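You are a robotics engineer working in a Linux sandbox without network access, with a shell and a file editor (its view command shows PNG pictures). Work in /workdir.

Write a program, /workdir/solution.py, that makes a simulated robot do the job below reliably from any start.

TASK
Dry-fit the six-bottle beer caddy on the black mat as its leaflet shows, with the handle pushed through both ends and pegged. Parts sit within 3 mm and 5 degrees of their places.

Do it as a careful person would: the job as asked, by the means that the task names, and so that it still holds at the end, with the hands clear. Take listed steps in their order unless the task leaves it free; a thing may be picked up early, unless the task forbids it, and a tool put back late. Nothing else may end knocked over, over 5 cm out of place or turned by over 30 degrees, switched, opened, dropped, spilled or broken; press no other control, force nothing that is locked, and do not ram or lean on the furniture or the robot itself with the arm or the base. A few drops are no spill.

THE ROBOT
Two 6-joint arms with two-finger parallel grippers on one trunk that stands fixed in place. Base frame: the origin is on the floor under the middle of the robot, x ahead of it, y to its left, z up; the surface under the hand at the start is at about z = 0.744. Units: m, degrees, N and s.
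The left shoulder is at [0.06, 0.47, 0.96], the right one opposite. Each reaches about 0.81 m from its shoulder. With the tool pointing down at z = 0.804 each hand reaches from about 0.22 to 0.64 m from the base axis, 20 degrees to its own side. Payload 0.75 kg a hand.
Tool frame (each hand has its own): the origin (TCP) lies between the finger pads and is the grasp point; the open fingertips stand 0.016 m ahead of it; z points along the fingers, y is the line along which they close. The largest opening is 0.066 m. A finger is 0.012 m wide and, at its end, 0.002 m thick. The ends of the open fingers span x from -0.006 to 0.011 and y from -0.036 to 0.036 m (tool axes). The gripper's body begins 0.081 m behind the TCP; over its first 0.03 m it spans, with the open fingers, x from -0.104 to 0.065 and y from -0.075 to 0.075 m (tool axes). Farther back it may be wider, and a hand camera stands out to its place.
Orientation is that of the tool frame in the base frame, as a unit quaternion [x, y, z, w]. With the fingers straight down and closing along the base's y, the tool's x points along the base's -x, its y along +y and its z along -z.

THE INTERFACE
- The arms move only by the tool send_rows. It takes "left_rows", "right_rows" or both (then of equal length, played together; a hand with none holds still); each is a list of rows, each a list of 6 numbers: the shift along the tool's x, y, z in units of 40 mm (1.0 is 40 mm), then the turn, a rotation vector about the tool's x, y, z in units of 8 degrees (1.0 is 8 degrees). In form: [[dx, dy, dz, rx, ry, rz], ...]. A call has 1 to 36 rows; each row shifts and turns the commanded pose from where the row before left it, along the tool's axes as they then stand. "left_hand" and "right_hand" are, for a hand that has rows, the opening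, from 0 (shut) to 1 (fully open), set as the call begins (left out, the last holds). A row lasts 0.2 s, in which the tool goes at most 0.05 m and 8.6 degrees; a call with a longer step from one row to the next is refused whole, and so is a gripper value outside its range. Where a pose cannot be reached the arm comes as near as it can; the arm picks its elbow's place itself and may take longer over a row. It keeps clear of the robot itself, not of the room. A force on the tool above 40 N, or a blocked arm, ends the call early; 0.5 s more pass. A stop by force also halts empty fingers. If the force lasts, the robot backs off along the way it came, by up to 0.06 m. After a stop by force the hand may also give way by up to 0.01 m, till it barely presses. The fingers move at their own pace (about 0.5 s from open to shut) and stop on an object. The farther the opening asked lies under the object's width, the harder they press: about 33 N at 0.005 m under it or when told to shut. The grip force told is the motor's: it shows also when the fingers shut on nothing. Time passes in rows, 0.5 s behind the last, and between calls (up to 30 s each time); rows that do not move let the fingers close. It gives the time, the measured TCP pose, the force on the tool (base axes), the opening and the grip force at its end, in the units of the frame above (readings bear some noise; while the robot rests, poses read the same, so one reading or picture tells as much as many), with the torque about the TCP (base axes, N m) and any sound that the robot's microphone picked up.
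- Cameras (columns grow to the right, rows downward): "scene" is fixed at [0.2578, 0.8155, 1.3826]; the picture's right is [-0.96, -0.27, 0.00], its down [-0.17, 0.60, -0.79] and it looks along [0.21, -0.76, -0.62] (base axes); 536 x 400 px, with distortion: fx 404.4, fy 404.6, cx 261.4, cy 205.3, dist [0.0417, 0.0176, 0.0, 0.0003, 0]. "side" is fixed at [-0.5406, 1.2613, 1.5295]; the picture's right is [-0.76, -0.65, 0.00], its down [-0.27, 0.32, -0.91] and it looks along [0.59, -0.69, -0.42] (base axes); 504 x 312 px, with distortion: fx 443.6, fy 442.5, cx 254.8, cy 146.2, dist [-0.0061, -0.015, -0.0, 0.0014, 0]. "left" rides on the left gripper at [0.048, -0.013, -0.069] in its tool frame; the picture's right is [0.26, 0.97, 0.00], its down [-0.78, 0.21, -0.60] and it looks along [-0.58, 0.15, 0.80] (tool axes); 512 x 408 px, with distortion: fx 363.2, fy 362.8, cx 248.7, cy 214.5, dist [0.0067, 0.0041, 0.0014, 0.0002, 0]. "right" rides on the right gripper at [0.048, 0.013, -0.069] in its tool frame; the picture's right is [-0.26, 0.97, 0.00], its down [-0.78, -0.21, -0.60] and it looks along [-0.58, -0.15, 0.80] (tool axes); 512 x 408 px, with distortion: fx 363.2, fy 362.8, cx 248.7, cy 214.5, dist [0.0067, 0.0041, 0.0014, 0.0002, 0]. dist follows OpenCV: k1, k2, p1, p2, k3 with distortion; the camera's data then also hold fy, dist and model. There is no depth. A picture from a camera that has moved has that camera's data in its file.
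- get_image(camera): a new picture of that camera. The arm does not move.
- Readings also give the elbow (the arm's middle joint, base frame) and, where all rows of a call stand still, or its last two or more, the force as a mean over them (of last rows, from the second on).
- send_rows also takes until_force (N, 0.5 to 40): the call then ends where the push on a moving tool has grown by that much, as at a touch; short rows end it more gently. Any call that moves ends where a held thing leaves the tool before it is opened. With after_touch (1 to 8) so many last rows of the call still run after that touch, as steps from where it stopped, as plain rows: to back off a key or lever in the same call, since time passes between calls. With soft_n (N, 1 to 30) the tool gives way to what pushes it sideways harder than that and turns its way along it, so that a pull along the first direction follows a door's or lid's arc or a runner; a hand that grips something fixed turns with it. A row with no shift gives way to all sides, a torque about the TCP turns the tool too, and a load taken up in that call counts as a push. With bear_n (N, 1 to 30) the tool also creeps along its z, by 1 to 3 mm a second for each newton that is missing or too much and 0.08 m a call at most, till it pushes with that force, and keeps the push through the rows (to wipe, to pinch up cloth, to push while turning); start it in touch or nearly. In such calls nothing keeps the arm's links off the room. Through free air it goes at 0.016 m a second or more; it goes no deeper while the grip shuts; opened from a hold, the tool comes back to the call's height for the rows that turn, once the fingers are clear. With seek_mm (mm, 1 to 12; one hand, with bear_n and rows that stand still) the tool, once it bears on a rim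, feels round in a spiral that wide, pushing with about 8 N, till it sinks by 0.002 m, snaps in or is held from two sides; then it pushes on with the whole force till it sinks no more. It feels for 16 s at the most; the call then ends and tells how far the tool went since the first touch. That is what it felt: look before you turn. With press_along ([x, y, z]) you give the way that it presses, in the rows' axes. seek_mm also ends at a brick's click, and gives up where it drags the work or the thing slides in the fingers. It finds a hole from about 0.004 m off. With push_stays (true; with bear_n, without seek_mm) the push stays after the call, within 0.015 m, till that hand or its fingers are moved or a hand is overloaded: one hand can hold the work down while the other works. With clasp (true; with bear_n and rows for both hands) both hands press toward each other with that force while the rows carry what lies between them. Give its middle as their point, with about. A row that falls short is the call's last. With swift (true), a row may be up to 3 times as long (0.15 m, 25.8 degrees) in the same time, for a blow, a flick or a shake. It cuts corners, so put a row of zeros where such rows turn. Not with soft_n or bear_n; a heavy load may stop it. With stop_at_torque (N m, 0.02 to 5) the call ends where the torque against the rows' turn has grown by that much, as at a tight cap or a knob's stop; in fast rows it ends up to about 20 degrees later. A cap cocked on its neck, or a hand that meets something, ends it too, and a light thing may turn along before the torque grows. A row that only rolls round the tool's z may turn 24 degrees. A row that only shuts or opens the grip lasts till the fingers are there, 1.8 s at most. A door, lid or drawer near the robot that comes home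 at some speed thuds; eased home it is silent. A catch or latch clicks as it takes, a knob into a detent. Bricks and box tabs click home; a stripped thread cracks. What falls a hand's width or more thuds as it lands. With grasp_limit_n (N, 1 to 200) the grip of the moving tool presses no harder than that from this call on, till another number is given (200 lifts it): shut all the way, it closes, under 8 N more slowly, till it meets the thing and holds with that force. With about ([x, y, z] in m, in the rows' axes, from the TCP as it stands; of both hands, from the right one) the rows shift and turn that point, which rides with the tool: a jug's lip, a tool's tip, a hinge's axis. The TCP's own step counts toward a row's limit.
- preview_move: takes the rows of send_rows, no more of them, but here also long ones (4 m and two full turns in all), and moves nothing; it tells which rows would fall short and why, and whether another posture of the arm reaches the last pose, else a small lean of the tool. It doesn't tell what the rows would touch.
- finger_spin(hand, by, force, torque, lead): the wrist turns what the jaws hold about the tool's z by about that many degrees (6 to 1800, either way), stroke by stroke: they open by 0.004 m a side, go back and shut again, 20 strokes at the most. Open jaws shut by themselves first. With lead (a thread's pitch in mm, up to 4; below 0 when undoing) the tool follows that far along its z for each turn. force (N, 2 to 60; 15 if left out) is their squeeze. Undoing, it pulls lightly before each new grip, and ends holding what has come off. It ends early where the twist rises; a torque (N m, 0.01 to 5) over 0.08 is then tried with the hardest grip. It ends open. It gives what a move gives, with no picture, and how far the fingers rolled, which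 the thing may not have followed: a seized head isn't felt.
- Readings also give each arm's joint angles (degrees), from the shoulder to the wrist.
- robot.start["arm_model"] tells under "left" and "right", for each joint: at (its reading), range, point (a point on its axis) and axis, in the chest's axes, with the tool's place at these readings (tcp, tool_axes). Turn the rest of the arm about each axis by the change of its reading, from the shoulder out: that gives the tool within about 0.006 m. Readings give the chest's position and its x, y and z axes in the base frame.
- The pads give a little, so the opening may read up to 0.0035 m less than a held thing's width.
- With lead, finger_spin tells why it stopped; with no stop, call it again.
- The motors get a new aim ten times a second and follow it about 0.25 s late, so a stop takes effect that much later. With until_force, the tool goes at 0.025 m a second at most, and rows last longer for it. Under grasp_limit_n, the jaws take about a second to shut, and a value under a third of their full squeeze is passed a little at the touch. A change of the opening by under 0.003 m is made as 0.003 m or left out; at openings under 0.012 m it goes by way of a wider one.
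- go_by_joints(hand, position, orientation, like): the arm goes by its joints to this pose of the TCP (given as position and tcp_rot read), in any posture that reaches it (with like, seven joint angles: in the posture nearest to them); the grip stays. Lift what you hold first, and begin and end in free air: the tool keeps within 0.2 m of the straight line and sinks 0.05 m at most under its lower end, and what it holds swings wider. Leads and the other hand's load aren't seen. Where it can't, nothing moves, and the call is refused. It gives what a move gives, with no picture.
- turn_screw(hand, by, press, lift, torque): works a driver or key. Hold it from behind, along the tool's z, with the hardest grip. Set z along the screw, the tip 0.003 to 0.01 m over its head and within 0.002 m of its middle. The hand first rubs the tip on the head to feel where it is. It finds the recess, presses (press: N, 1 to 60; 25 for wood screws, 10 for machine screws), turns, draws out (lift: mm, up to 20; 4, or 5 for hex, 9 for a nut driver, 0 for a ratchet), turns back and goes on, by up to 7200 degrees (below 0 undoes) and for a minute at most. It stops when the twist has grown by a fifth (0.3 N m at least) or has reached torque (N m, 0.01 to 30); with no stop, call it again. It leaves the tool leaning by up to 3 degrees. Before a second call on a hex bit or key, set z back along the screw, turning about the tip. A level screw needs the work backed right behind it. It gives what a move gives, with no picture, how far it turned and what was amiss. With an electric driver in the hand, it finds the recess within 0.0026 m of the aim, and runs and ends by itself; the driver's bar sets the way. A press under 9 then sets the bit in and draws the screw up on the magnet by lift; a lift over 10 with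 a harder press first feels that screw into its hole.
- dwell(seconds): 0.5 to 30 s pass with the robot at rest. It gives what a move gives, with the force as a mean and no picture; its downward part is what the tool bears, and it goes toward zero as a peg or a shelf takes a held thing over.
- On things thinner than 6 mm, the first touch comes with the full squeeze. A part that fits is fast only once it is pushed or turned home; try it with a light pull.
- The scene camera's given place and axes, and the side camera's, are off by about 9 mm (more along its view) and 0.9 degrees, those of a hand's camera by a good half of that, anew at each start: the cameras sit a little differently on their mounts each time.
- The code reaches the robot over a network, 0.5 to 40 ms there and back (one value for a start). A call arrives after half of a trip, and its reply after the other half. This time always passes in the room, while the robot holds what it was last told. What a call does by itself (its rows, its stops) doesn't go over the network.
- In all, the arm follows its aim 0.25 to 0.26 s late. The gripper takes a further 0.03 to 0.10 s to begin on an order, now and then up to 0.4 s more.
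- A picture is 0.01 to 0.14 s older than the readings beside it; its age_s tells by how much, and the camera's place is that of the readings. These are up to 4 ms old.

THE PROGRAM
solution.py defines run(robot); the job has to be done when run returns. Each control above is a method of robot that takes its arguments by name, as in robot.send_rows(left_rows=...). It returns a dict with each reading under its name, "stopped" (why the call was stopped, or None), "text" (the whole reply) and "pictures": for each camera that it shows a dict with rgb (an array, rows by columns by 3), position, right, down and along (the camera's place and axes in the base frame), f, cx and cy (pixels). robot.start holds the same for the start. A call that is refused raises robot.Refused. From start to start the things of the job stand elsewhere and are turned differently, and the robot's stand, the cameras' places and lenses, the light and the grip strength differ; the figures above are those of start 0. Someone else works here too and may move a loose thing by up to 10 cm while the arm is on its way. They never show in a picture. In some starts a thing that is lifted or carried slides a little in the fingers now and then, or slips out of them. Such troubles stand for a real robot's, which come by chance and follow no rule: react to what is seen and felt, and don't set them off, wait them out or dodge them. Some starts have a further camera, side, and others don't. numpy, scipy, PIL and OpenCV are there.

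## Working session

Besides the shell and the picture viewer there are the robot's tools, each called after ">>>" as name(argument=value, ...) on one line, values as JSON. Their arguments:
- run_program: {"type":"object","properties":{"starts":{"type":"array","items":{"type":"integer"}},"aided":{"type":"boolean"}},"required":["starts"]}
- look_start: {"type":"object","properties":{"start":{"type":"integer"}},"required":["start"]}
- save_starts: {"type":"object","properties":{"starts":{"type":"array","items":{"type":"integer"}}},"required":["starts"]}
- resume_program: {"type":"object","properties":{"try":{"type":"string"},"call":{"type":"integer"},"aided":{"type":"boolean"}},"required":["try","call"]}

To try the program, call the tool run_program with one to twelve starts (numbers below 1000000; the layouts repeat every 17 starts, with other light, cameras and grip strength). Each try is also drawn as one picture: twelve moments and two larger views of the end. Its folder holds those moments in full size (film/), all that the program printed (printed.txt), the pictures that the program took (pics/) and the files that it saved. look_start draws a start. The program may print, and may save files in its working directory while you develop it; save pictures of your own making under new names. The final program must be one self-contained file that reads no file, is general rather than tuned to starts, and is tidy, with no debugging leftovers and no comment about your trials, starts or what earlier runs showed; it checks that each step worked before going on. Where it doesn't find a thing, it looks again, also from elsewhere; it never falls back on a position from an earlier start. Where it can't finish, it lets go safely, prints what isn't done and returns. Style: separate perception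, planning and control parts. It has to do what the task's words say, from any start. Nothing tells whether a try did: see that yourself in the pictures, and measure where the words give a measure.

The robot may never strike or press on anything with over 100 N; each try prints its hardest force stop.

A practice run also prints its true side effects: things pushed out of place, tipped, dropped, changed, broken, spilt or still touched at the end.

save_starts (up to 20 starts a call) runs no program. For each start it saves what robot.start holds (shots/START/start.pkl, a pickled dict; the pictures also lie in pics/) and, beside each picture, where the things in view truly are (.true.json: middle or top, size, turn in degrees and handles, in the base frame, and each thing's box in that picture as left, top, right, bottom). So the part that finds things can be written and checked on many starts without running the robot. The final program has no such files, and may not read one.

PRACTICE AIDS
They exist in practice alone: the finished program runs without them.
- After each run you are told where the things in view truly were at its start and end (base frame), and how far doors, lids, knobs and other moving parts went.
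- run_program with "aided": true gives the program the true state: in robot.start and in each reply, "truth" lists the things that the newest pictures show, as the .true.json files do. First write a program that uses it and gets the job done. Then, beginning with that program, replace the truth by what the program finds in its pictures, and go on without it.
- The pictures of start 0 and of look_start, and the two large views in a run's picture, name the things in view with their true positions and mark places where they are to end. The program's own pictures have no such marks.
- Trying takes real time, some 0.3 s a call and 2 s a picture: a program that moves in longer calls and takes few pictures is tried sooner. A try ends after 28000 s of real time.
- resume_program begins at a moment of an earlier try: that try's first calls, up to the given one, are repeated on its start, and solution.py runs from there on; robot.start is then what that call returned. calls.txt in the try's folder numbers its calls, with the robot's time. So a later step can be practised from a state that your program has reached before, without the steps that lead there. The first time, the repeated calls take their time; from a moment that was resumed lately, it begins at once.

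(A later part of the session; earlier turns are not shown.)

View /workdir/v/a.png

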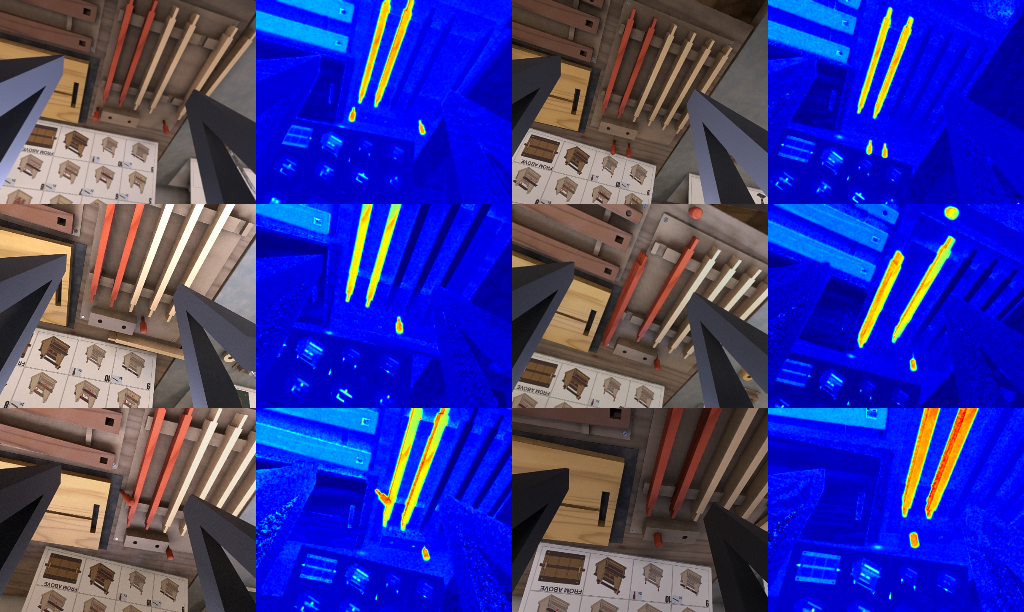

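```bash
cd /workdir; wc -l src/*.py dev/*.py; cat build.py
```

```text
   123 src/a_math.py
   233 src/b_shape.py
   112 src/bb_robot.py
   124 src/bc_kit.py
   175 src/c_view.py
   292 src/d_belief.py
   220 src/e_track.py
   138 src/g_space.py
   167 src/h_fit.py
   242 src/i_grip.py
    82 src/j_look.py
   143 src/k_drive.py
    64 src/l_crew.py
   192 src/m_work.py
    10 dev/an2.py
     7 dev/an2b.py
    34 dev/an3.py
    11 dev/an4.py
     7 dev/an5.py
    14 dev/an6.py
     9 dev/an7.py
    20 dev/an8.py
    11 dev/an9.py
    55 dev/ba.py
    39 dev/ba2.py
     5 dev/ba2g.py
    41 dev/ba3.py
    22 dev/bafix.py
    77 dev/base0.py
     9 dev/ed.py
    44 dev/ex1.py
    29 dev/ex2.py
    18 dev/ex3.py
    42 dev/ex4.py
    21 dev/ex5.py
    27 dev/fing.py
    38 dev/fing2.py
    38 dev/fing3.py
    27 dev/fing4.py
    46 dev/fing5.py
    17 dev/fing6.py
    17 dev/hand0.py
    44 dev/kin.py
    27 dev/lib.py
    32 dev/params.py
    23 dev/rect.py
    30 dev/rect0.py
    10 dev/red.py
    12 dev/t1.py
    18 dev/t2.py
     4 dev/t3.py
    15 dev/t4.py
    26 dev/t5.py
    22 dev/t6.py
    90 dev/trace.py
  3395 total
# build.py [dev files...] -> solution.py
import sys,glob
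src=''.join(open(f).read().rstrip('\n')+'\n' for f in sorted(glob.glob('src/*.py')))
if __name__=='__main__':
    for f in sys.argv[1:]: src+='\n\n'+open(f).read()
    open('solution.py','w').write(src);print(len(src.splitlines()),'lines')
```

```bash
cd /workdir; cat src/a_math.py src/b_shape.py src/bb_robot.py
```

```text
import time
from contextlib import contextmanager

import cv2
import numpy as np
from scipy.spatial import cKDTree
from scipy.spatial.transform import Rotation

MM = 0.001
DEG = np.pi / 180
HANDS = ("left", "right")
EX, EY, EZ = np.eye(3)


# ---------------------------------------------------------------- rigid motions

def rot(vector):
    return cv2.Rodrigues(np.asarray(vector, float))[0]


def rotvec(matrix):
    return Rotation.from_matrix(matrix[..., :3, :3]).as_rotvec()


def spin(axis, angles):
    """Turns about one of the three axes."""
    i, j = (axis + 1) % 3, (axis + 2) % 3
    out = np.zeros(np.shape(angles) + (3, 3))
    out[..., axis, axis] = 1
    out[..., i, i] = out[..., j, j] = np.cos(angles)
    out[..., j, i] = np.sin(angles)
    out[..., i, j] = -out[..., j, i]
    return out


def rx(angles):
    return spin(0, angles)


def ry(angles):
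    return spin(1, angles)


def rz(angles):
    return spin(2, angles)


def frame(turn=np.eye(3), place=(0, 0, 0)):
    pose = np.zeros(np.broadcast_shapes(np.shape(turn)[:-2], np.shape(place)[:-1]) + (4, 4))
    pose[..., :3, :3], pose[..., :3, 3], pose[..., 3, 3] = turn, place, 1
    return pose


def shift(x=0.0, y=0.0, z=0.0):
    return frame(place=(x, y, z))


def inv(pose):
    back = np.swapaxes(pose[..., :3, :3], -1, -2)
    return frame(back, -(back @ pose[..., :3, 3:])[..., 0])


def apply(pose, points):
    return np.asarray(points) @ pose[:3, :3].T + pose[:3, 3]


def local(pose, points):
    return (np.asarray(points) - pose[:3, 3]) @ pose[:3, :3]


def unit(v):
    v = np.asarray(v, float)
    return v / np.maximum(np.linalg.norm(v, axis=-1, keepdims=True), 1e-12)


def norm(v):
    return np.linalg.norm(v, axis=-1)


def skew(v):
    return np.array([[0, -v[2], v[1]], [v[2], 0, -v[0]], [-v[1], v[0], 0]])


def twist(step):
    """The pose of a small step (shift, rotation vector)."""
    return frame(rot(step[3:]), step[:3])


def gap(a, b):
    """The step (shift, rotation vector), in a's axes, that leads from pose a to pose b."""
    d = inv(a) @ b
    return np.r_[d[:3, 3], rotvec(d)]


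def blend(a, b, share):
    return a @ twist(gap(a, b) * share)


def about(point, turn):
    """The motion that turns space about a point."""
    return frame(turn, point - turn @ point)


def adjoint(pose):
    """Carries a small step from the axes of a pose into those of its parent."""
    out = np.zeros((6, 6))
    out[:3, :3] = out[3:, 3:] = pose[:3, :3]
    out[:3, 3:] = skew(pose[:3, 3]) @ pose[:3, :3]
    return out


def moved(poses, offset):
    """Poses shifted by an offset in their parent's axes."""
    return frame(place=offset) @ poses


def grid(*values):
    """Every combination of the values, as one flat array for each."""
    return [column.ravel() for column in np.meshgrid(*values, indexing="ij")]


def heading(pose):
    return np.arctan2(pose[1, 0], pose[0, 0])


# ---------------------------------------------------------------- solids

class Prism:
    """A flat outline with holes (mm), drawn out along the third of the named axes."""

    def __init__(self, axes, outline, low, high, holes=()):
        self.axes = np.eye(3)[["xyz".index(a) for a in axes]]
        self.low, self.high = low * MM, high * MM
        self.loops = []
        for k, loop in enumerate([outline, *holes]):
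            loop = np.array(loop, float) * MM
            ahead = np.roll(loop, -1, 0)
            area = np.sum(loop[:, 0] * ahead[:, 1] - loop[:, 1] * ahead[:, 0])
            self.loops.append(loop if (area > 0) == (k == 0) else loop[::-1])
        self.a = np.vstack(self.loops)
        self.d = np.vstack([np.roll(loop, -1, 0) - loop for loop in self.loops])

    def covers(self, uv):
        rel = uv[:, None] - self.a
        spans = (rel[..., 1] >= 0) != (rel[..., 1] >= self.d[:, 1])
        side = self.d[:, 0] * rel[..., 1] - self.d[:, 1] * rel[..., 0]
        return np.sum(spans & ((side > 0) == (self.d[:, 1] > 0)), 1) % 2 == 1

    def distance(self, points):
        p = points @ self.axes.T
        rel = p[:, None, :2] - self.a
        along = np.clip(np.sum(rel * self.d, 2) / np.sum(self.d ** 2, 1), 0, 1)
        flat = np.sqrt(np.sum((rel - along[..., None] * self.d) ** 2, 2).min(1))
        flat[self.covers(p[:, :2])] *= -1
        high = np.maximum(self.low - p[:, 2], p[:, 2] - self.high)
        outside = np.hypot(np.maximum(flat, 0), np.maximum(high, 0))
        return outside + np.minimum(np.maximum(flat, high), 0)

    def entry(self, eye, points):
        """How far (0 to 1) each ray from the eye to a point gets before it enters; inf if never."""
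        o, ray = self.axes @ eye, (points - eye) @ self.axes.T
        rise = np.where(np.abs(ray[:, 2]) < 1e-12, 1e-12, ray[:, 2])
        t0, t1 = (self.low - o[2]) / rise, (self.high - o[2]) / rise
        t0, t1 = np.maximum(np.minimum(t0, t1), 0), np.minimum(np.maximum(t0, t1), 1)
        rel = self.a - o[:2]
        den = ray[:, :1] * self.d[:, 1] - ray[:, 1:2] * self.d[:, 0]
        den = np.where(np.abs(den) < 1e-15, 1e-15, den)
        t = (rel[:, 0] * self.d[:, 1] - rel[:, 1] * self.d[:, 0]) / den
        s = (rel[:, 0] * ray[:, 1:2] - rel[:, 1] * ray[:, :1]) / den
        wall = np.where((s >= 0) & (s <= 1) & (t >= t0[:, None]) & (t <= t1[:, None]), t, np.inf).min(1)
        lid = (t0 < t1) & self.covers(o[:2] + t0[:, None] * ray[:, :2])
        return np.where(lid, t0, wall)

    def edges(self):
        """Rows of start, end and the two faces' normals."""
        rows = []
        for loop in self.loops:
            step = np.roll(loop, -1, 0) - loop
            out = np.c_[unit(np.c_[step[:, 1], -step[:, 0]]), np.zeros(len(loop))]
            for k, (p, d) in enumerate(zip(loop, step)):
                rows.append([[*p, self.low], [*(p + d), self.low], out[k], -EZ])
                rows.append([[*p, self.high], [*(p + d), self.high], out[k], EZ])
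                rows.append([[*p, self.low], [*p, self.high], out[k], out[k - 1]])
        return np.array(rows) @ self.axes


class Taper:
    """The convex solid between two flat outlines (mm) that have equally many corners."""

    def __init__(self, first, second):
        self.corners = np.array([*first, *second], float) * MM
        n = len(first)
        self.faces = [[k, (k + 1) % n, n + (k + 1) % n, n + k] for k in range(n)]
        self.faces += [list(range(n)), list(range(n, 2 * n))]
        middles = np.array([self.corners[face].mean(0) for face in self.faces])
        normals = np.array([np.linalg.svd(self.corners[face] - middle)[2][2]
                            for face, middle in zip(self.faces, middles)])
        self.normals = normals * np.sign(np.sum(normals * (middles - self.corners.mean(0)), 1))[:, None]
        self.offsets = np.sum(self.normals * middles, 1)

    def distance(self, points):
        return np.max(points @ self.normals.T - self.offsets, 1)

    def entry(self, eye, points):
        rate = (points - eye) @ self.normals.T
        t = (self.offsets - self.normals @ eye) / np.where(np.abs(rate) < 1e-12, 1e-12, rate)
        enters = np.max(np.where(rate < 0, t, 0), 1)
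        return np.where(enters < np.min(np.where(rate < 0, 1, t), 1), enters, np.inf)

    def edges(self):
        n, c, out = len(self.corners) // 2, self.corners, self.normals
        return np.array([row for k in range(n) for row in (
            [c[k], c[(k + 1) % n], out[k], out[n]], [c[n + k], c[n + (k + 1) % n], out[k], out[n + 1]],
            [c[k], c[n + k], out[k], out[k - 1]])])


class Boxes:
    """A set of boxes; their poses may have leading axes, for many placings at once."""

    def __init__(self, poses, halves):
        self.poses, self.halves = poses, halves

    @staticmethod
    def spanning(*bounds):
        """Upright boxes, each from its bounds (x0, x1, y0, y1, z0, z1) in mm."""
        bounds = np.array(bounds, float).reshape(-1, 3, 2) * MM
        return Boxes(np.array([shift(*middle) for middle in bounds.mean(2)]), np.ptp(bounds, axis=2) / 2)

    @staticmethod
    def around(prism):
        corners = prism.edges()[:, :2] / MM
        return Boxes.spanning(np.c_[corners.min((0, 1)), corners.max((0, 1))].ravel())

    @staticmethod
    def join(sets):
        lead = np.broadcast_shapes(*[s.poses.shape[:-3] for s in sets])
        return Boxes(np.concatenate([np.broadcast_to(s.poses, lead + s.poses.shape[-3:]) for s in sets], -3),
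                     np.vstack([s.halves for s in sets]))

    def at(self, poses):
        return Boxes(np.asarray(poses)[..., None, :, :] @ self.poses, self.halves)

    def grown(self, margin):
        return Boxes(self.poses, self.halves + margin)

    def bounds(self, margin=0.0):
        extent = np.einsum("...ij,...j->...i", np.abs(self.poses[..., :3, :3]), self.halves) + margin
        return self.poses[..., :3, 3] - extent, self.poses[..., :3, 3] + extent

    def clearance(self, other, enough):
        """For each placing, the least gap to the other boxes (negative in overlap), up to enough."""
        lead = np.broadcast_shapes(self.poses.shape[:-3], other.poses.shape[:-3])
        a, b = (np.broadcast_to(s.poses, lead + s.poses.shape[-3:]).reshape(-1, *s.poses.shape[-3:])
                for s in (self, other))
        a0, a1, b0, b1 = (np.broadcast_to(side, lead + side.shape[-2:]).reshape(-1, *side.shape[-2:])
                          for side in (*self.bounds(enough), *other.bounds()))
        out = np.full(len(a), float(enough))
        for first in range(0, len(a), 400):
            rows = slice(first, first + 400)
            n, j = np.nonzero(np.all((a0[rows].min(1)[:, None] < b1[rows]) & (a1[rows].max(1)[:, None] > b0[rows]), 2))
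            n += first
            pair, i = np.nonzero(np.all((a0[n] < b1[n, j][:, None]) & (a1[n] > b0[n, j][:, None]), 2))
            n, j = n[pair], j[pair]
            np.minimum.at(out, n, self.separation(a[n, i], self.halves[i], b[n, j], other.halves[j], enough))
        return out.reshape(lead)

    @staticmethod
    def separation(a, half_a, b, half_b, enough):
        """The widest gap along the fifteen axes that can part two boxes."""
        turn = a[:, :3, :3].transpose(0, 2, 1) @ b[:, :3, :3]
        step = np.einsum("nji,nj->ni", a[:, :3, :3], b[:, :3, 3] - a[:, :3, 3])
        size = np.abs(turn)
        out = np.maximum((np.abs(step) - half_a - np.einsum("nij,nj->ni", size, half_b)).max(1, initial=-1),
                         (np.abs(np.einsum("ni,nij->nj", step, turn)) - half_b
                          - np.einsum("ni,nij->nj", half_a, size)).max(1, initial=-1))
        near = out < enough
        turn, step, size, half_a, half_b = (v[near] for v in (turn, step, size, half_a, half_b))
        i, j = [1, 2, 0], [2, 0, 1]
        apart = (np.abs(step[:, j, None] * turn[:, i] - step[:, i, None] * turn[:, j])
                 - half_a[:, i, None] * size[:, j] - half_a[:, j, None] * size[:, i]
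                 - half_b[:, None, i] * size[:, :, j] - half_b[:, None, j] * size[:, :, i])
        length = np.sqrt(np.maximum(1 - turn ** 2, 1e-9))
        out[near] = np.maximum(out[near], np.where(length > 0.05, apart / length, -1).max((1, 2), initial=-1))
        return out

    def entry(self, eye, points):
        """How far (0 to 1) each ray from the eye to a point gets before it enters a box; inf if never."""
        turns = self.poses[:, :3, :3]
        start = np.einsum("kji,kj->ki", turns, eye - self.poses[:, :3, 3])[:, None]
        ray = (points - eye) @ turns
        ray = np.where(np.abs(ray) < 1e-12, 1e-12, ray)
        t0, t1 = (-self.halves[:, None] - start) / ray, (self.halves[:, None] - start) / ray
        enters = np.minimum(t0, t1).max(2)
        return np.where((enters > 0) & (enters < np.minimum(np.maximum(t0, t1).min(2), 1)), enters, np.inf).min(0)


class Shape:
    """A solid made of prisms, with the edges that a camera may see of it."""

    def __init__(self, prisms, marks=(), rounded=False, boxes=None):
        self.prisms = prisms
        self.boxes = boxes or Boxes.join([Boxes.around(p) for p in prisms])
        edges = np.vstack([p.edges() for p in prisms])
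        self.low, self.high = edges[:, :2].min((0, 1)), edges[:, :2].max((0, 1))
        self.middle, self.radius = (self.low + self.high) / 2, norm(self.high - self.low) / 2
        if len(prisms) > 1:
            edges = edges[self.creased(edges)]
        self.edges = np.vstack([edges, *marks])
        bend = np.sum(self.edges[:, 2] * self.edges[:, 3], 1)
        self.soft = (bend > (0.6 if rounded else 0.85)) & (np.arange(len(bend)) < len(edges))

    def creased(self, edges):
        """Tells true edges from the seams between prisms."""
        across = np.cross(unit(edges[:, 1] - edges[:, 0]), edges[:, 2])
        angle = (np.arange(72) + 0.5)[:, None, None] * 5 * DEG
        ring = edges[:, :2].mean(1) + 2e-5 * (np.cos(angle) * edges[:, 2] + np.sin(angle) * across)
        filled = np.sum(self.distance(ring.reshape(-1, 3)).reshape(72, -1) < 0, 0)
        return (filled != 36) & (filled != 72)

    def distance(self, points):
        return np.min([p.distance(points) for p in self.prisms], 0)

    def entry(self, eye, points):
        ray = points - eye
        ray = np.where(np.abs(ray) < 1e-12, 1e-12, ray)
        t0, t1 = (self.low - eye) / ray, (self.high - eye) / ray
        near = np.maximum(np.minimum(t0, t1).max(1), 0) <= np.minimum(np.maximum(t0, t1).min(1), 1)
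        out = np.full(len(points), np.inf)
        if near.any():
            out[near] = np.min([p.entry(eye, points[near]) for p in self.prisms], 0)
        return out


def mirrored(half):
    """An outline from its right half."""
    return [*half, *[(-u, v) for u, v in half[::-1] if u != 0]]


def oblong(u0, u1, v0, v1):
    return [(u0, v0), (u1, v0), (u1, v1), (u0, v1)]


def block(x0, x1, y0, y1, z0, z1):
    return Prism("xyz", oblong(x0, x1, y0, y1), z0, z1)


def circle(u, v, radius, corners=16):
    angle = np.arange(corners) * 2 * np.pi / corners
    return np.c_[u + radius * np.cos(angle), v + radius * np.sin(angle)]


def ring_mark(x, y, z, radius):
    """The rim of a bore in a level face, as edges."""
    rim = np.c_[circle(x, y, radius / 0.985, 12), np.full(12, z)] * MM
    up = np.tile(EZ * np.sign(z), (12, 1))
    return np.stack([rim, np.roll(rim, -1, 0), up, up], 1)


# ---------------------------------------------------------------- the robot

FULL_OPEN = 66 * MM
PAD = np.array([3.5, 0, 11]) * MM  # the middle of the patch with which the fingers hold, in the tool's axes
FINGER_ROOTS = {side: Boxes.spanning((-30, 28, *sorted([side * 4, side * 27]), -72, -36)) for side in (1, -1)}


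def finger_shape(side):
    """One finger, with the inner edge of its tip at y = 0."""
    def flanks(z):
        return -1.3 - 0.38 * (16 - z), 8.55 + 0.185 * (16 - z)

    def faces(x, z):
        return side * 0.1085 * (16 - z), side * (1.15 + 0.438 * (16 - z) + 0.18 * (x - 3.2))

    def section(x0, x1, z):
        return [(x, faces(x, z)[k], z) for x, k in ((x0, 0), (x1, 0), (x1, 1), (x0, 1))]

    apex, root = -1.6, -36
    (a0, b0), (a1, b1), (a2, b2) = flanks(16), flanks(apex), flanks(root)
    levels = [16, 11, 5, -3, -17, root]
    slices = [(*flanks(z0), *sorted([faces(0, z1)[0], faces(flanks(z0)[1], z0)[1]]), z0, z1)
              for z1, z0 in zip(levels, levels[1:])]
    shape = Shape([Taper(section(a0, b0, 16), section(a1, b1, apex)),
                   Taper(section(a1, 2, apex), section(a2, a2 + 2 - a1, root)),
                   Taper(section(2, b1, apex), section(b2 + 2 - b1, b2, root))],
                  boxes=Boxes.join([Boxes.spanning(*slices), FINGER_ROOTS[side]]))
    z = shape.edges[:, :2, 2]
    outer = (np.ptp(z, axis=1) > MM) | (z[:, 0] > 0.01)
    shape.edges, shape.soft = shape.edges[outer], shape.soft[outer]
    return shape


FINGERS = {side: finger_shape(side) for side in (1, -1)}


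class Linkage:
    """The geometry of one arm. Joint angles are six numbers, or rows of them."""

    UPPER, FOREARM, HAND = np.array([0.0595, 0, 0.3]), 0.3, 0.1997
    LIMITS = np.array([[-110, 110], [-95, 68], [20, 165], [-168, 168], [14, 121], [-168, 168]]) * DEG
    LINKS = [Boxes.spanning((-30, 30, -50, 50, -30, 310), (0, 85, -55, 55, 270, 330)),
             Boxes.spanning((-30, 30, -50, 50, -25, 90), (-30, 30, -32, 32, 90, 200), (-30, 30, -42, 42, 200, 320)),
             Boxes.spanning((-30, 55, -36, 36, -20, 45))]

    def __init__(self, name):
        side = 1 if name == "left" else -1
        self.shoulder = np.array([0.06, 0.47 * side, 0.96])
        self.signs = np.array([-side, 1, 1, -side, 1, -side], float)
        self.palm = Boxes.spanning((-30, 30, -75, 75, -102, -72), (-27, 27, -36, 36, -160, -102),
                                   (25, 66, *sorted([-side * 1, -side * 25]), -95, -67),
                                   (-105, -57, -23, 23, -137, -81), (-60, -25, -20, 20, -150, -100))

    def frames(self, q):
        """The poses of the upper arm, the forearm, the wrist and the tool."""
        q = np.moveaxis(q * self.signs, -1, 0)
        upper = rz(q[0]) @ ry(q[1])
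        elbow = self.shoulder + upper @ self.UPPER
        fore = upper @ ry(q[2])
        middle = elbow + fore[..., 2] * self.FOREARM
        wrist = fore @ rz(q[3]) @ ry(q[4])
        return (frame(upper, self.shoulder), frame(fore, elbow), frame(wrist, middle),
                frame(wrist @ rz(q[5]), middle + wrist[..., 2] * self.HAND))

    def tool(self, q):
        return self.frames(q)[3]

    def screws(self, q):
        """What a turn of each joint does to the tool: columns of shift and turn about the base's origin."""
        upper, fore, wrist, _ = self.frames(q)
        axes = np.array([EZ, upper[:3, 1], fore[:3, 1], fore[:3, 2], wrist[:3, 1], wrist[:3, 2]]) * self.signs[:, None]
        points = np.array([link[:3, 3] for link in (upper, upper, fore, wrist, wrist, wrist)])
        return np.vstack([np.cross(points, axes).T, axes.T])

    def loads(self, q):
        """The torques that the arm's weight puts on its joints."""
        upper, fore, wrist, tool = self.frames(q)
        masses = [(2, 0.79, apply(upper, [0.02, 0, 0.2])), (3, 0.73, apply(fore, [0, 0, 0.185])),
                  (5, 0.12, apply(wrist, [0, 0, 0.045])), (6, 0.84, apply(tool, [-0.012, 0, -0.105]))]
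        screws = self.screws(q)
        return sum(-9.81 * mass * (np.arange(6) < borne) * (np.r_[EZ, np.cross(point, EZ)] @ screws)
                   for borne, mass, point in masses)

    def joints(self, tools):
        """The joint angles for tool poses, with the elbow up; out of reach, those of the stretched arm."""
        wrist = tools[..., :3, 3] - tools[..., :3, 2] * self.HAND - self.shoulder
        upper, kink = norm(self.UPPER), np.arctan2(self.UPPER[0], self.UPPER[2])
        bend = np.arccos(np.clip((norm(wrist) ** 2 - upper ** 2 - self.FOREARM ** 2) / (2 * upper * self.FOREARM), -1, 1))
        swing = np.arctan2(wrist[..., 1], wrist[..., 0])
        lean = (np.arctan2(norm(wrist[..., :2]), wrist[..., 2])
                - np.arctan2(self.FOREARM * np.sin(bend), upper + self.FOREARM * np.cos(bend)))
        rest = np.swapaxes(rz(swing) @ ry(lean + bend), -1, -2) @ tools[..., :3, :3]
        return np.stack([swing, lean - kink, bend + kink, np.arctan2(rest[..., 1, 2], rest[..., 0, 2]),
                         np.arccos(np.clip(rest[..., 2, 2], -1, 1)),
                         np.arctan2(rest[..., 2, 1], -rest[..., 2, 0])], -1) * self.signs

    def leeway(self, q):
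        """How far the joints are from the nearest of their limits; negative beyond."""
        return np.minimum(q - self.LIMITS[:, 0], self.LIMITS[:, 1] - q).min(-1)

    def hand(self, opening):
        """The gripper's boxes, in the tool's axes."""
        return Boxes.join([self.palm.grown(2 * MM), *[FINGERS[side].boxes.at(shift(y=side * opening / 2)) for side in FINGERS]])

    def links(self, q):
        return Boxes.join([boxes.at(pose) for boxes, pose in zip(self.LINKS, self.frames(q))])


TRUNK = Boxes.spanning((-300, 188, -620, 620, 700, 836), (-260, -140, -60, 60, 836, 1700), (-200, 40, -110, 110, 1450, 1700),
                       (-30, 150, 380, 560, 836, 915), (-30, 150, -560, -380, 836, 915))
```

```bash
cd /workdir; cat src/bc_kit.py src/c_view.py
```

```text
# ---------------------------------------------------------------- the kit and its bench

QUARTER = rz(90 * DEG)
TURNS_Z = [np.eye(4), frame(rz(np.pi))]
TURNS_XZ = TURNS_Z + [frame(rx(np.pi)), frame(ry(np.pi))]
MORTISE, CROSSING, SLOT, POST, BORE = 112, 35.85, 76.1, 84.5, 127.2  # mm from the floor's middle


class Kind:
    """One sort of part: its solid, the turns that leave it unchanged, and its places in the floor's axes."""

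    def __init__(self, name, shape, twins, places, red=False):
        self.name, self.shape, self.twins, self.places, self.red = name, shape, np.array(twins), places, red
        volumes = np.prod(2 * shape.boxes.halves, 1)
        self.weight, self.centre = 9.81 * 560 * volumes.sum(), volumes @ shape.boxes.poses[:, :3, 3] / volumes.sum()


def placed(turn, x, y, z):
    return frame(turn, np.array([x, y, z]) * MM)


def floor_kind():
    inner, outer = MORTISE - 6.4, MORTISE + 6.4
    mortises = [oblong(s * inner, s * outer, -40.5, 40.5) for s in (1, -1)]
    with_groove = mirrored([(inner, -3.4), (inner, -40.5), (outer, -40.5), (outer, 40.5), (inner, 40.5), (inner, 3.4)])
    outline = oblong(-132, 132, -95, 95)
    shape = Shape([Prism("xyz", outline, -18, -6, mortises), Prism("xyz", outline, -6, 0, [with_groove])],
                  boxes=Boxes.spanning((-inner, inner, -40.5, 40.5, -18, 0), (-132, 132, 40.5, 95, -18, 0), (-132, 132, -95, -40.5, -18, 0),
                                       (outer, 132, -40.5, 40.5, -18, 0), (-132, -outer, -40.5, 40.5, -18, 0)))
    return Kind("floor", shape, TURNS_Z, [])


def panel_kind():
    half = [(38, -16), (40, -14), (40, 0), (95, 0), (95, 90), (89.4, 90), (89.4, 103), (87.4, 105), (81.6, 105),
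            (79.6, 103), (79.6, 12), (72.6, 12), (72.6, 88.5), (71.1, 90), (63.7, 90), (63.7, 106), (27.8, 206.8),
            (27.3, 222.5), (21.2, 235), (8, 240)]
    side = Boxes.join([Boxes.spanning((79.6, 89.4, -6, 6, 90, 105)),
                       Boxes.spanning((-30, 0, -6, 6, 0, 107)).at(placed(ry(-np.arctan2(35.9, 100.8)), 63.7, 0, 106))])
    boxes = Boxes.join([Boxes.spanning((-40, 40, -6, 6, -16, 0), (-95, 95, -6, 6, 0, 90), (-63.7, 63.7, -6, 6, 90, 106),
                                       (-27.8, 27.8, -6, 6, 106, 240)), *[side.at(turn) for turn in TURNS_Z]])
    shape = Shape([Prism("xzy", mirrored(half), -6, 6, [oblong(-9.7, 9.7, 207.1, 226.6)])], boxes=boxes)
    return Kind("end panel", shape, TURNS_Z, [placed(QUARTER, s * MORTISE, 0, 0) for s in (1, -1)])


def long_divider_kind():
    outer, inner = CROSSING + 3.45, CROSSING - 3.45
    half = [(102, 0), (105, 3), (105, 76), (outer + 2, 76), (outer, 74), (outer, 41), (inner, 41), (inner, 74),
            (inner - 2, 76)]
    return Kind("long divider", Shape([Prism("xzy", mirrored(half), -3, 3)]), TURNS_Z, [placed(np.eye(3), 0, 0, -6)])


def short_divider_kind():
    half = [(3.5, 35.5), (3.5, 2), (5.5, 0), (67.5, 0), (67.5, 70)]
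    return Kind("short divider", Shape([Prism("xzy", mirrored(half), -3, 3)]), TURNS_Z,
                [placed(QUARTER, s * CROSSING, 0, 0) for s in (1, -1)])


def slat_kind(name, heights, red):
    shape = Shape([Prism("xyz", mirrored([(105.2, -6), (105.2, -2.9), (124, -2.9), (124, 2.9), (105.2, 2.9), (105.2, 6)]), -13, 13)],
                  boxes=Boxes.spanning((-105.2, 105.2, -6, 6, -13, 13), (-124, 124, -2.9, 2.9, -13, 13)))
    return Kind(name, shape, TURNS_XZ, [placed(np.eye(3), 0, s * SLOT, z) for z in heights for s in (1, -1)], red)


def rail_kind():
    holes = [oblong(s * MORTISE - 6.7, s * MORTISE + 6.7, -5.6, 5.6) for s in (1, -1)]
    return Kind("top rail", Shape([Prism("xyz", oblong(-130, 130, -16, 16), -5.5, 5.5, holes)]), TURNS_XZ,
                [placed(np.eye(3), 0, s * POST, 95.5) for s in (1, -1)])


def handle_kind():
    section = mirrored([(8.3, -9), (9, -8.3), (9, 8.3), (8.3, 9)])
    rims = [ring_mark(s * BORE, 0, z, 4.5) for s in (1, -1) for z in (9, -9)]
    return Kind("handle", Shape([Prism("yzx", section, -147.3, 147.3)], rims, rounded=True), TURNS_XZ,
                [placed(np.eye(3), 0, 0, 216.1)])


def peg_kind():
    shape = Shape([Prism("xyz", circle(0, 0, 7.5), 0, 25), Prism("xyz", circle(0, 0, 4), -26, 0)])
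    return Kind("peg", shape, [frame(rz(k * 15 * DEG)) for k in range(24)],
                [placed(np.eye(3), s * BORE, 0, 225.1) for s in (1, -1)], red=True)


FLOOR, PANEL, LONG, SHORT = floor_kind(), panel_kind(), long_divider_kind(), short_divider_kind()
PALE, RED = slat_kind("pale slat", (25, 77), False), slat_kind("red slat", (51,), True)
RAIL, HANDLE, PEG = rail_kind(), handle_kind(), peg_kind()

# The bench's axes: the origin on the table under the mat's middle, x away from the robot, y to the left.
MAT = Shape([block(-108.5, 108.5, -154.5, 154.5, 0, 2)])
ON_MAT = placed(QUARTER.T, 0, 0, 20)
NOTCHES = 187.2 + 42.1 * np.arange(6)


def racks():
    """The plates and racks that are screwed to the bench."""
    walls = np.r_[171, np.c_[NOTCHES - 6.6, NOTCHES + 6.6].ravel(), 413]
    comb = [(171, 4), *[(y, z) for a, b in walls.reshape(-1, 2) for y, z in ((a, 10), (a, 19.5), (b, 19.5), (b, 10))][1:-1],
            (413, 4)]
    spans = [(-223.5, -203.4), (-63.2, -43.2)]
    teeth = Boxes.spanning(*[(*span, a, b, 4, 19.5) for span in spans for a, b in walls.reshape(-1, 2)])
    slats = [block(-268, 62, 165, 422, 0, 4), block(27, 63, 189, 296, 4, 25)]
    rails = [block(-273, -119, -140, 140, 0, 4), *[block(-271, -122, s * 75, s * 85, 4, 12) for s in (1, -1)]]
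    boards = [block(-266.5, 68, -416, -165, 0, 4),
              *[block(-101, 9, a, b, 4, 21.6) for a, b in ((-201.3, -183), (-261.3, -208.7), (-323, -268.7), (-386.8, -336.6), (-413, -400.2))],
              *[block(-217 + t * 3.7, -217 + t * 15.3, -290.5 + s * 59.5, -290.5 + s * 80, 4, 28) for s in (1, -1) for t in (1, -1)]]
    return [Shape(slats + [Prism("yzx", comb, *span) for span in spans], boxes=Boxes.join([teeth, Shape(slats).boxes])),
            Shape(rails), Shape(boards)]


RACKS = racks()
# Each part in its rack, with its play there along and across (mm) and in turn (degrees).
RACKED = [(FLOOR, ON_MAT, (6, 6, 2.5)), *[(PANEL, placed(np.eye(3), -47, y, 22), (2, 0.7, 0.3)) for y in (-330.3, -393.8)],
          (LONG, placed(QUARTER, -217, -290.7, 8), (5, 0.5, 0.3)),
          *[(SHORT, placed(np.eye(3), -47, y, 6), (4, 0.7, 0.3)) for y in (-205.3, -265.3)],
          *[(RED if k < 2 else PALE, placed(np.eye(3), -133, y, 23), (7, 0.6, 0.3)) for k, y in enumerate(NOTCHES)],
          *[(RAIL, placed(QUARTER, x, 0, 17.5), (6, 5, 2.5)) for x in (-140, -202)],
          (HANDLE, placed(QUARTER, -260, -10, 21), (15, 6, 2.5))]
# The table, the wall, the leaflet and the neighbours' things, none of which may be touched.
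TABLE = Boxes.spanning((-310, 500, -1500, 1500, -60, 0))
SURROUNDINGS = Boxes.join([
    Boxes.spanning((330, 500, -1500, 1500, 0, 1200), (-310, 330, -1100, -432, 0, 45), (-310, 330, 600, 1500, 0, 140),
                   (130, 330, -1100, -470, 0, 260)),
    Boxes.spanning((0, 120, -50, 400, 0, 295)).at(placed(ry(28 * DEG), 128, 0, 0))])


# ---------------------------------------------------------------- perception: one picture

class Picture:
    """A camera picture with its lens, and what can be measured in it."""

    TURNS = 8

    def __init__(self, data):
        self.rgb = np.asarray(data["rgb"], np.float32)
        self.size = np.array(self.rgb.shape[1::-1])
        self.given = np.array([[data["f"], data.get("fy", data["f"])], [data["cx"], data["cy"]]], float)
        self.focal, self.centre = self.given
        self.dist = np.array(data.get("dist", np.zeros(5)), float)
        axes = np.c_[data["right"], data["down"], data["along"]]
        self.told = frame(Rotation.from_matrix(axes).as_matrix(), data["position"])
        self.smooth = cv2.GaussianBlur(self.rgb, (0, 0), 0.6)
        self.maps = {}

    def set_lens(self, errors):
        self.focal, self.centre = self.given[0] * (1 + errors[0]), self.given[1] + errors[1:]

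    def project(self, points):
        """Pixels of points given in the camera's axes."""
        xy = np.clip(points[..., :2] / np.maximum(points[..., 2:], 1e-3), -2, 2)
        x, y = xy[..., 0], xy[..., 1]
        k1, k2, p1, p2, k3 = self.dist
        r2 = x * x + y * y
        radial = 1 + np.minimum(r2, 1.2) * (k1 + np.minimum(r2, 1.2) * (k2 + np.minimum(r2, 1.2) * k3))
        u = x * radial + 2 * p1 * x * y + p2 * (r2 + 2 * x * x)
        v = y * radial + p1 * (r2 + 2 * y * y) + 2 * p2 * x * y
        return np.stack([u, v], -1) * self.focal + self.centre

    def rays(self, pixels):
        """Directions, in the camera's axes, in which pixels look."""
        ray = np.concatenate([(pixels - self.centre) / self.focal, np.ones_like(pixels[..., :1])], -1)
        for _ in range(4):
            ray[..., :2] += (pixels - self.project(ray)) / self.focal
        return ray

    def inside(self, pixels, margin=3):
        return np.all((pixels >= margin) & (pixels <= self.size - 1 - margin), -1)

    def flow(self, points):
        """How pixels move with points (camera's axes): n x 2 x 3."""
        out = np.zeros((len(points), 2, 3))
        out[:, 0, 0] = out[:, 1, 1] = 1
        out[:, :, 2] = -points[:, :2] / points[:, 2:]
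        return out * self.focal[:, None] / points[:, 2, None, None]

    def sample(self, pixels, image=None):
        image = self.smooth if image is None else image
        flat = pixels.reshape(-1, 2).astype(np.float32)
        flat = np.vstack([flat, np.zeros((-len(flat) % 256 + 256, 2), np.float32)]).reshape(-1, 256, 2)
        out = cv2.remap(image, flat, None, cv2.INTER_LINEAR, borderMode=cv2.BORDER_REPLICATE)
        out = out.reshape(flat.shape[0] * 256, -1)
        return out[:pixels.size // 2].reshape(*pixels.shape[:-1], out.shape[1])

    def steps(self, pixels, normals, lengths, reach):
        """Colour steps across short stretches of edge: offsets (n x k) and how telling each is."""
        across = np.arange(-reach - 2, reach + 2.01, 0.5)
        along = np.linspace(-0.4, 0.4, 7)[:, None] * lengths[:, None, None]
        tangents = normals[:, ::-1] * [1, -1]
        grid = (pixels[:, None, None] + along[..., None] * tangents[:, None, None]
                + across[:, None] * normals[:, None, None])
        colour = self.sample(grid).mean(1)
        rise = norm(colour[:, 2:] - colour[:, :-2])
        strength = rise / (12 + 0.25 * norm(colour[:, 1:-1]))
        a, b, c = rise[:, :-2], rise[:, 1:-1], rise[:, 2:]
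        peak = np.where((b > a) & (b >= c), strength[:, 1:-1], 0)
        offset = across[2:-2] + 0.25 * (a - c) / np.minimum(a - 2 * b + c, -1e-6)
        best = np.argsort(-peak, 1)[:, :max(3, int(reach * 0.7))]
        peak = np.take_along_axis(peak, best, 1)
        return np.take_along_axis(offset, best, 1), peak ** 2 / (peak ** 2 + 0.1 ** 2)

    def edge_maps(self, blur):
        """For each direction of a normal: how much more edge lies near a pixel than is usual there."""
        if "edges" not in self.maps:
            image = cv2.GaussianBlur(self.rgb, (0, 0), 0.9)
            gx, gy = (cv2.Sobel(image, -1, *d, scale=0.125) for d in ((1, 0), (0, 1)))
            xx, yy, xy = (cv2.GaussianBlur(np.sum(g, 2), (0, 0), 0.8) for g in (gx * gx, gy * gy, gx * gy))
            angle = 0.5 * np.arctan2(2 * xy, xx - yy)
            rise = np.sqrt(np.hypot(xx - yy, 2 * xy))
            pixels = np.dstack(np.meshgrid(*[np.arange(n, dtype=np.float32) for n in self.size]))
            step = np.dstack([np.cos(angle), np.sin(angle)])
            ridge = np.all([rise >= cv2.remap(rise, pixels + s * step, None, cv2.INTER_LINEAR) for s in (1, -1)], 0)
            strength = rise / (12 + 0.25 * norm(image))
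            strength = ridge * strength ** 2 / (strength ** 2 + 0.09 ** 2)
            self.maps["edges"] = [
                (strength * np.exp((np.cos(2 * (angle - k * np.pi / self.TURNS)) - 1) * 7)).astype(np.float32)
                for k in range(self.TURNS)]
        if blur not in self.maps:
            layers = []
            for layer in self.maps["edges"]:
                near = cv2.GaussianBlur(layer, (0, 0), blur) * blur * 2.3
                near = near / (0.7 + 0.3 * near)
                layers.append(np.pad(near - 0.7 * cv2.blur(near, (41, 41)), 1))
            self.maps[blur] = np.array(layers)
        return self.maps[blur]

    def lookup(self, maps, pixels, layers):
        """Values of the padded maps at pixels; nought outside the picture."""
        u = np.clip(pixels[..., 0] + 1.5, 0, self.size[0] + 1).astype(np.int32)
        v = np.clip(pixels[..., 1] + 1.5, 0, self.size[1] + 1).astype(np.int32)
        return maps.ravel()[(layers * maps.shape[1] + v) * maps.shape[2] + u]

    def layers(self, normals):
        return np.round(np.arctan2(normals[:, 1], normals[:, 0]) * self.TURNS / np.pi).astype(np.int32) % self.TURNS


class Stretches:
    """The short stretches of edge that solids show to a camera."""

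    def __init__(self, picture, camera, solids, wanted, screens, spacing=12, margin=3):
        """solids: (shape, pose) pairs; wanted: whose edges to take; screens: boxes that also hide things."""
        eye = camera[:3, 3]
        parts = [self.cut(picture, camera, index, *solids[index], spacing, margin) for index in wanted]
        self.owner, self.edge, self.point, self.pixel, self.normal, self.length, lift = (
            np.concatenate(column) for column in zip(*parts))
        probe = self.point + lift * 0.15 * MM
        back = unit(eye - probe)
        clear = np.isinf(screens.entry(eye, probe + back * 2 * MM))
        for index, (shape, pose) in enumerate(solids):
            rows = np.flatnonzero(clear & (norm(np.cross(back, apply(pose, shape.middle) - eye)) < shape.radius))
            if len(rows):
                ends = probe[rows] + back[rows] * np.where(self.owner[rows] == index, 0.4 * MM, 2 * MM)[:, None]
                clear[rows] = np.isinf(shape.entry(local(pose, eye), local(pose, ends)))
        self.keep(clear)

    @staticmethod
    def cut(picture, camera, index, shape, pose, spacing, margin):
        to_camera = inv(camera) @ pose
        sight = unit(local(pose, camera[:3, 3]) - shape.edges[:, :2].mean(1))
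        facing = np.einsum("ij,ikj->ik", sight, shape.edges[:, 2:]) > 0
        outline = facing[:, 0] != facing[:, 1]
        edge = np.flatnonzero(np.where(shape.soft, outline, facing.any(1)))
        a, b = (apply(to_camera, shape.edges[edge, k]) for k in (0, 1))
        front = np.maximum(a[:, 2], b[:, 2]) > 0.03
        edge, a, b = edge[front], a[front], b[front]
        cut = np.clip((0.02 - a[:, 2]) / np.where(a[:, 2] == b[:, 2], 1e-9, b[:, 2] - a[:, 2]), 0, 1)
        s0, s1 = np.where(a[:, 2] < 0.02, cut, 0), np.where(b[:, 2] < 0.02, cut, 1)
        p0, p1 = a + s0[:, None] * (b - a), a + s1[:, None] * (b - a)
        span = norm(p1[:, :2] / p1[:, 2:] - p0[:, :2] / p0[:, 2:]) * picture.focal[0]
        count = np.where(span > 3.5, np.ceil(span / spacing), 0).astype(int)
        row = np.repeat(np.arange(len(edge)), count)
        even = (np.arange(len(row)) - np.repeat(np.cumsum(count) - count, count) + 0.5) / count[row]
        true = even * p0[row, 2] / (even * p0[row, 2] + (1 - even) * p1[row, 2])
        point = p0[row] + true[:, None] * (p1 - p0)[row]
        pixel = picture.project(point)
        tangent = unit(picture.project(point + 1e-4 * unit(b - a)[row]) - pixel)
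        ok = picture.inside(pixel, margin)
        row, edge = row[ok], edge[row[ok]]
        lift = unit(shape.edges[edge, 2] + shape.edges[edge, 3]) @ pose[:3, :3].T
        return (np.full(len(row), index), edge, apply(camera, point[ok]), pixel[ok],
                tangent[ok, ::-1] * [1, -1], span[row] / count[row], lift)

    def __len__(self):
        return len(self.pixel)

    def add(self, **columns):
        vars(self).update(columns)

    def keep(self, mask):
        self.add(**{name: column[mask] for name, column in vars(self).items()})

    def crowded(self, within=2.5):
        """Marks stretches that run so close beside another that the picture merges them."""
        pairs = cKDTree(self.pixel).query_pairs(7, output_type="ndarray")
        i, j = pairs.T
        apart = np.abs(np.sum((self.pixel[j] - self.pixel[i]) * self.normal[i], 1))
        close = ((np.abs(np.sum(self.normal[i] * self.normal[j], 1)) > 0.96) & (apart < within) & (apart > 0.6))
        out = np.zeros(len(self.pixel), bool)
        out[pairs[close].ravel()] = True
        return out
```

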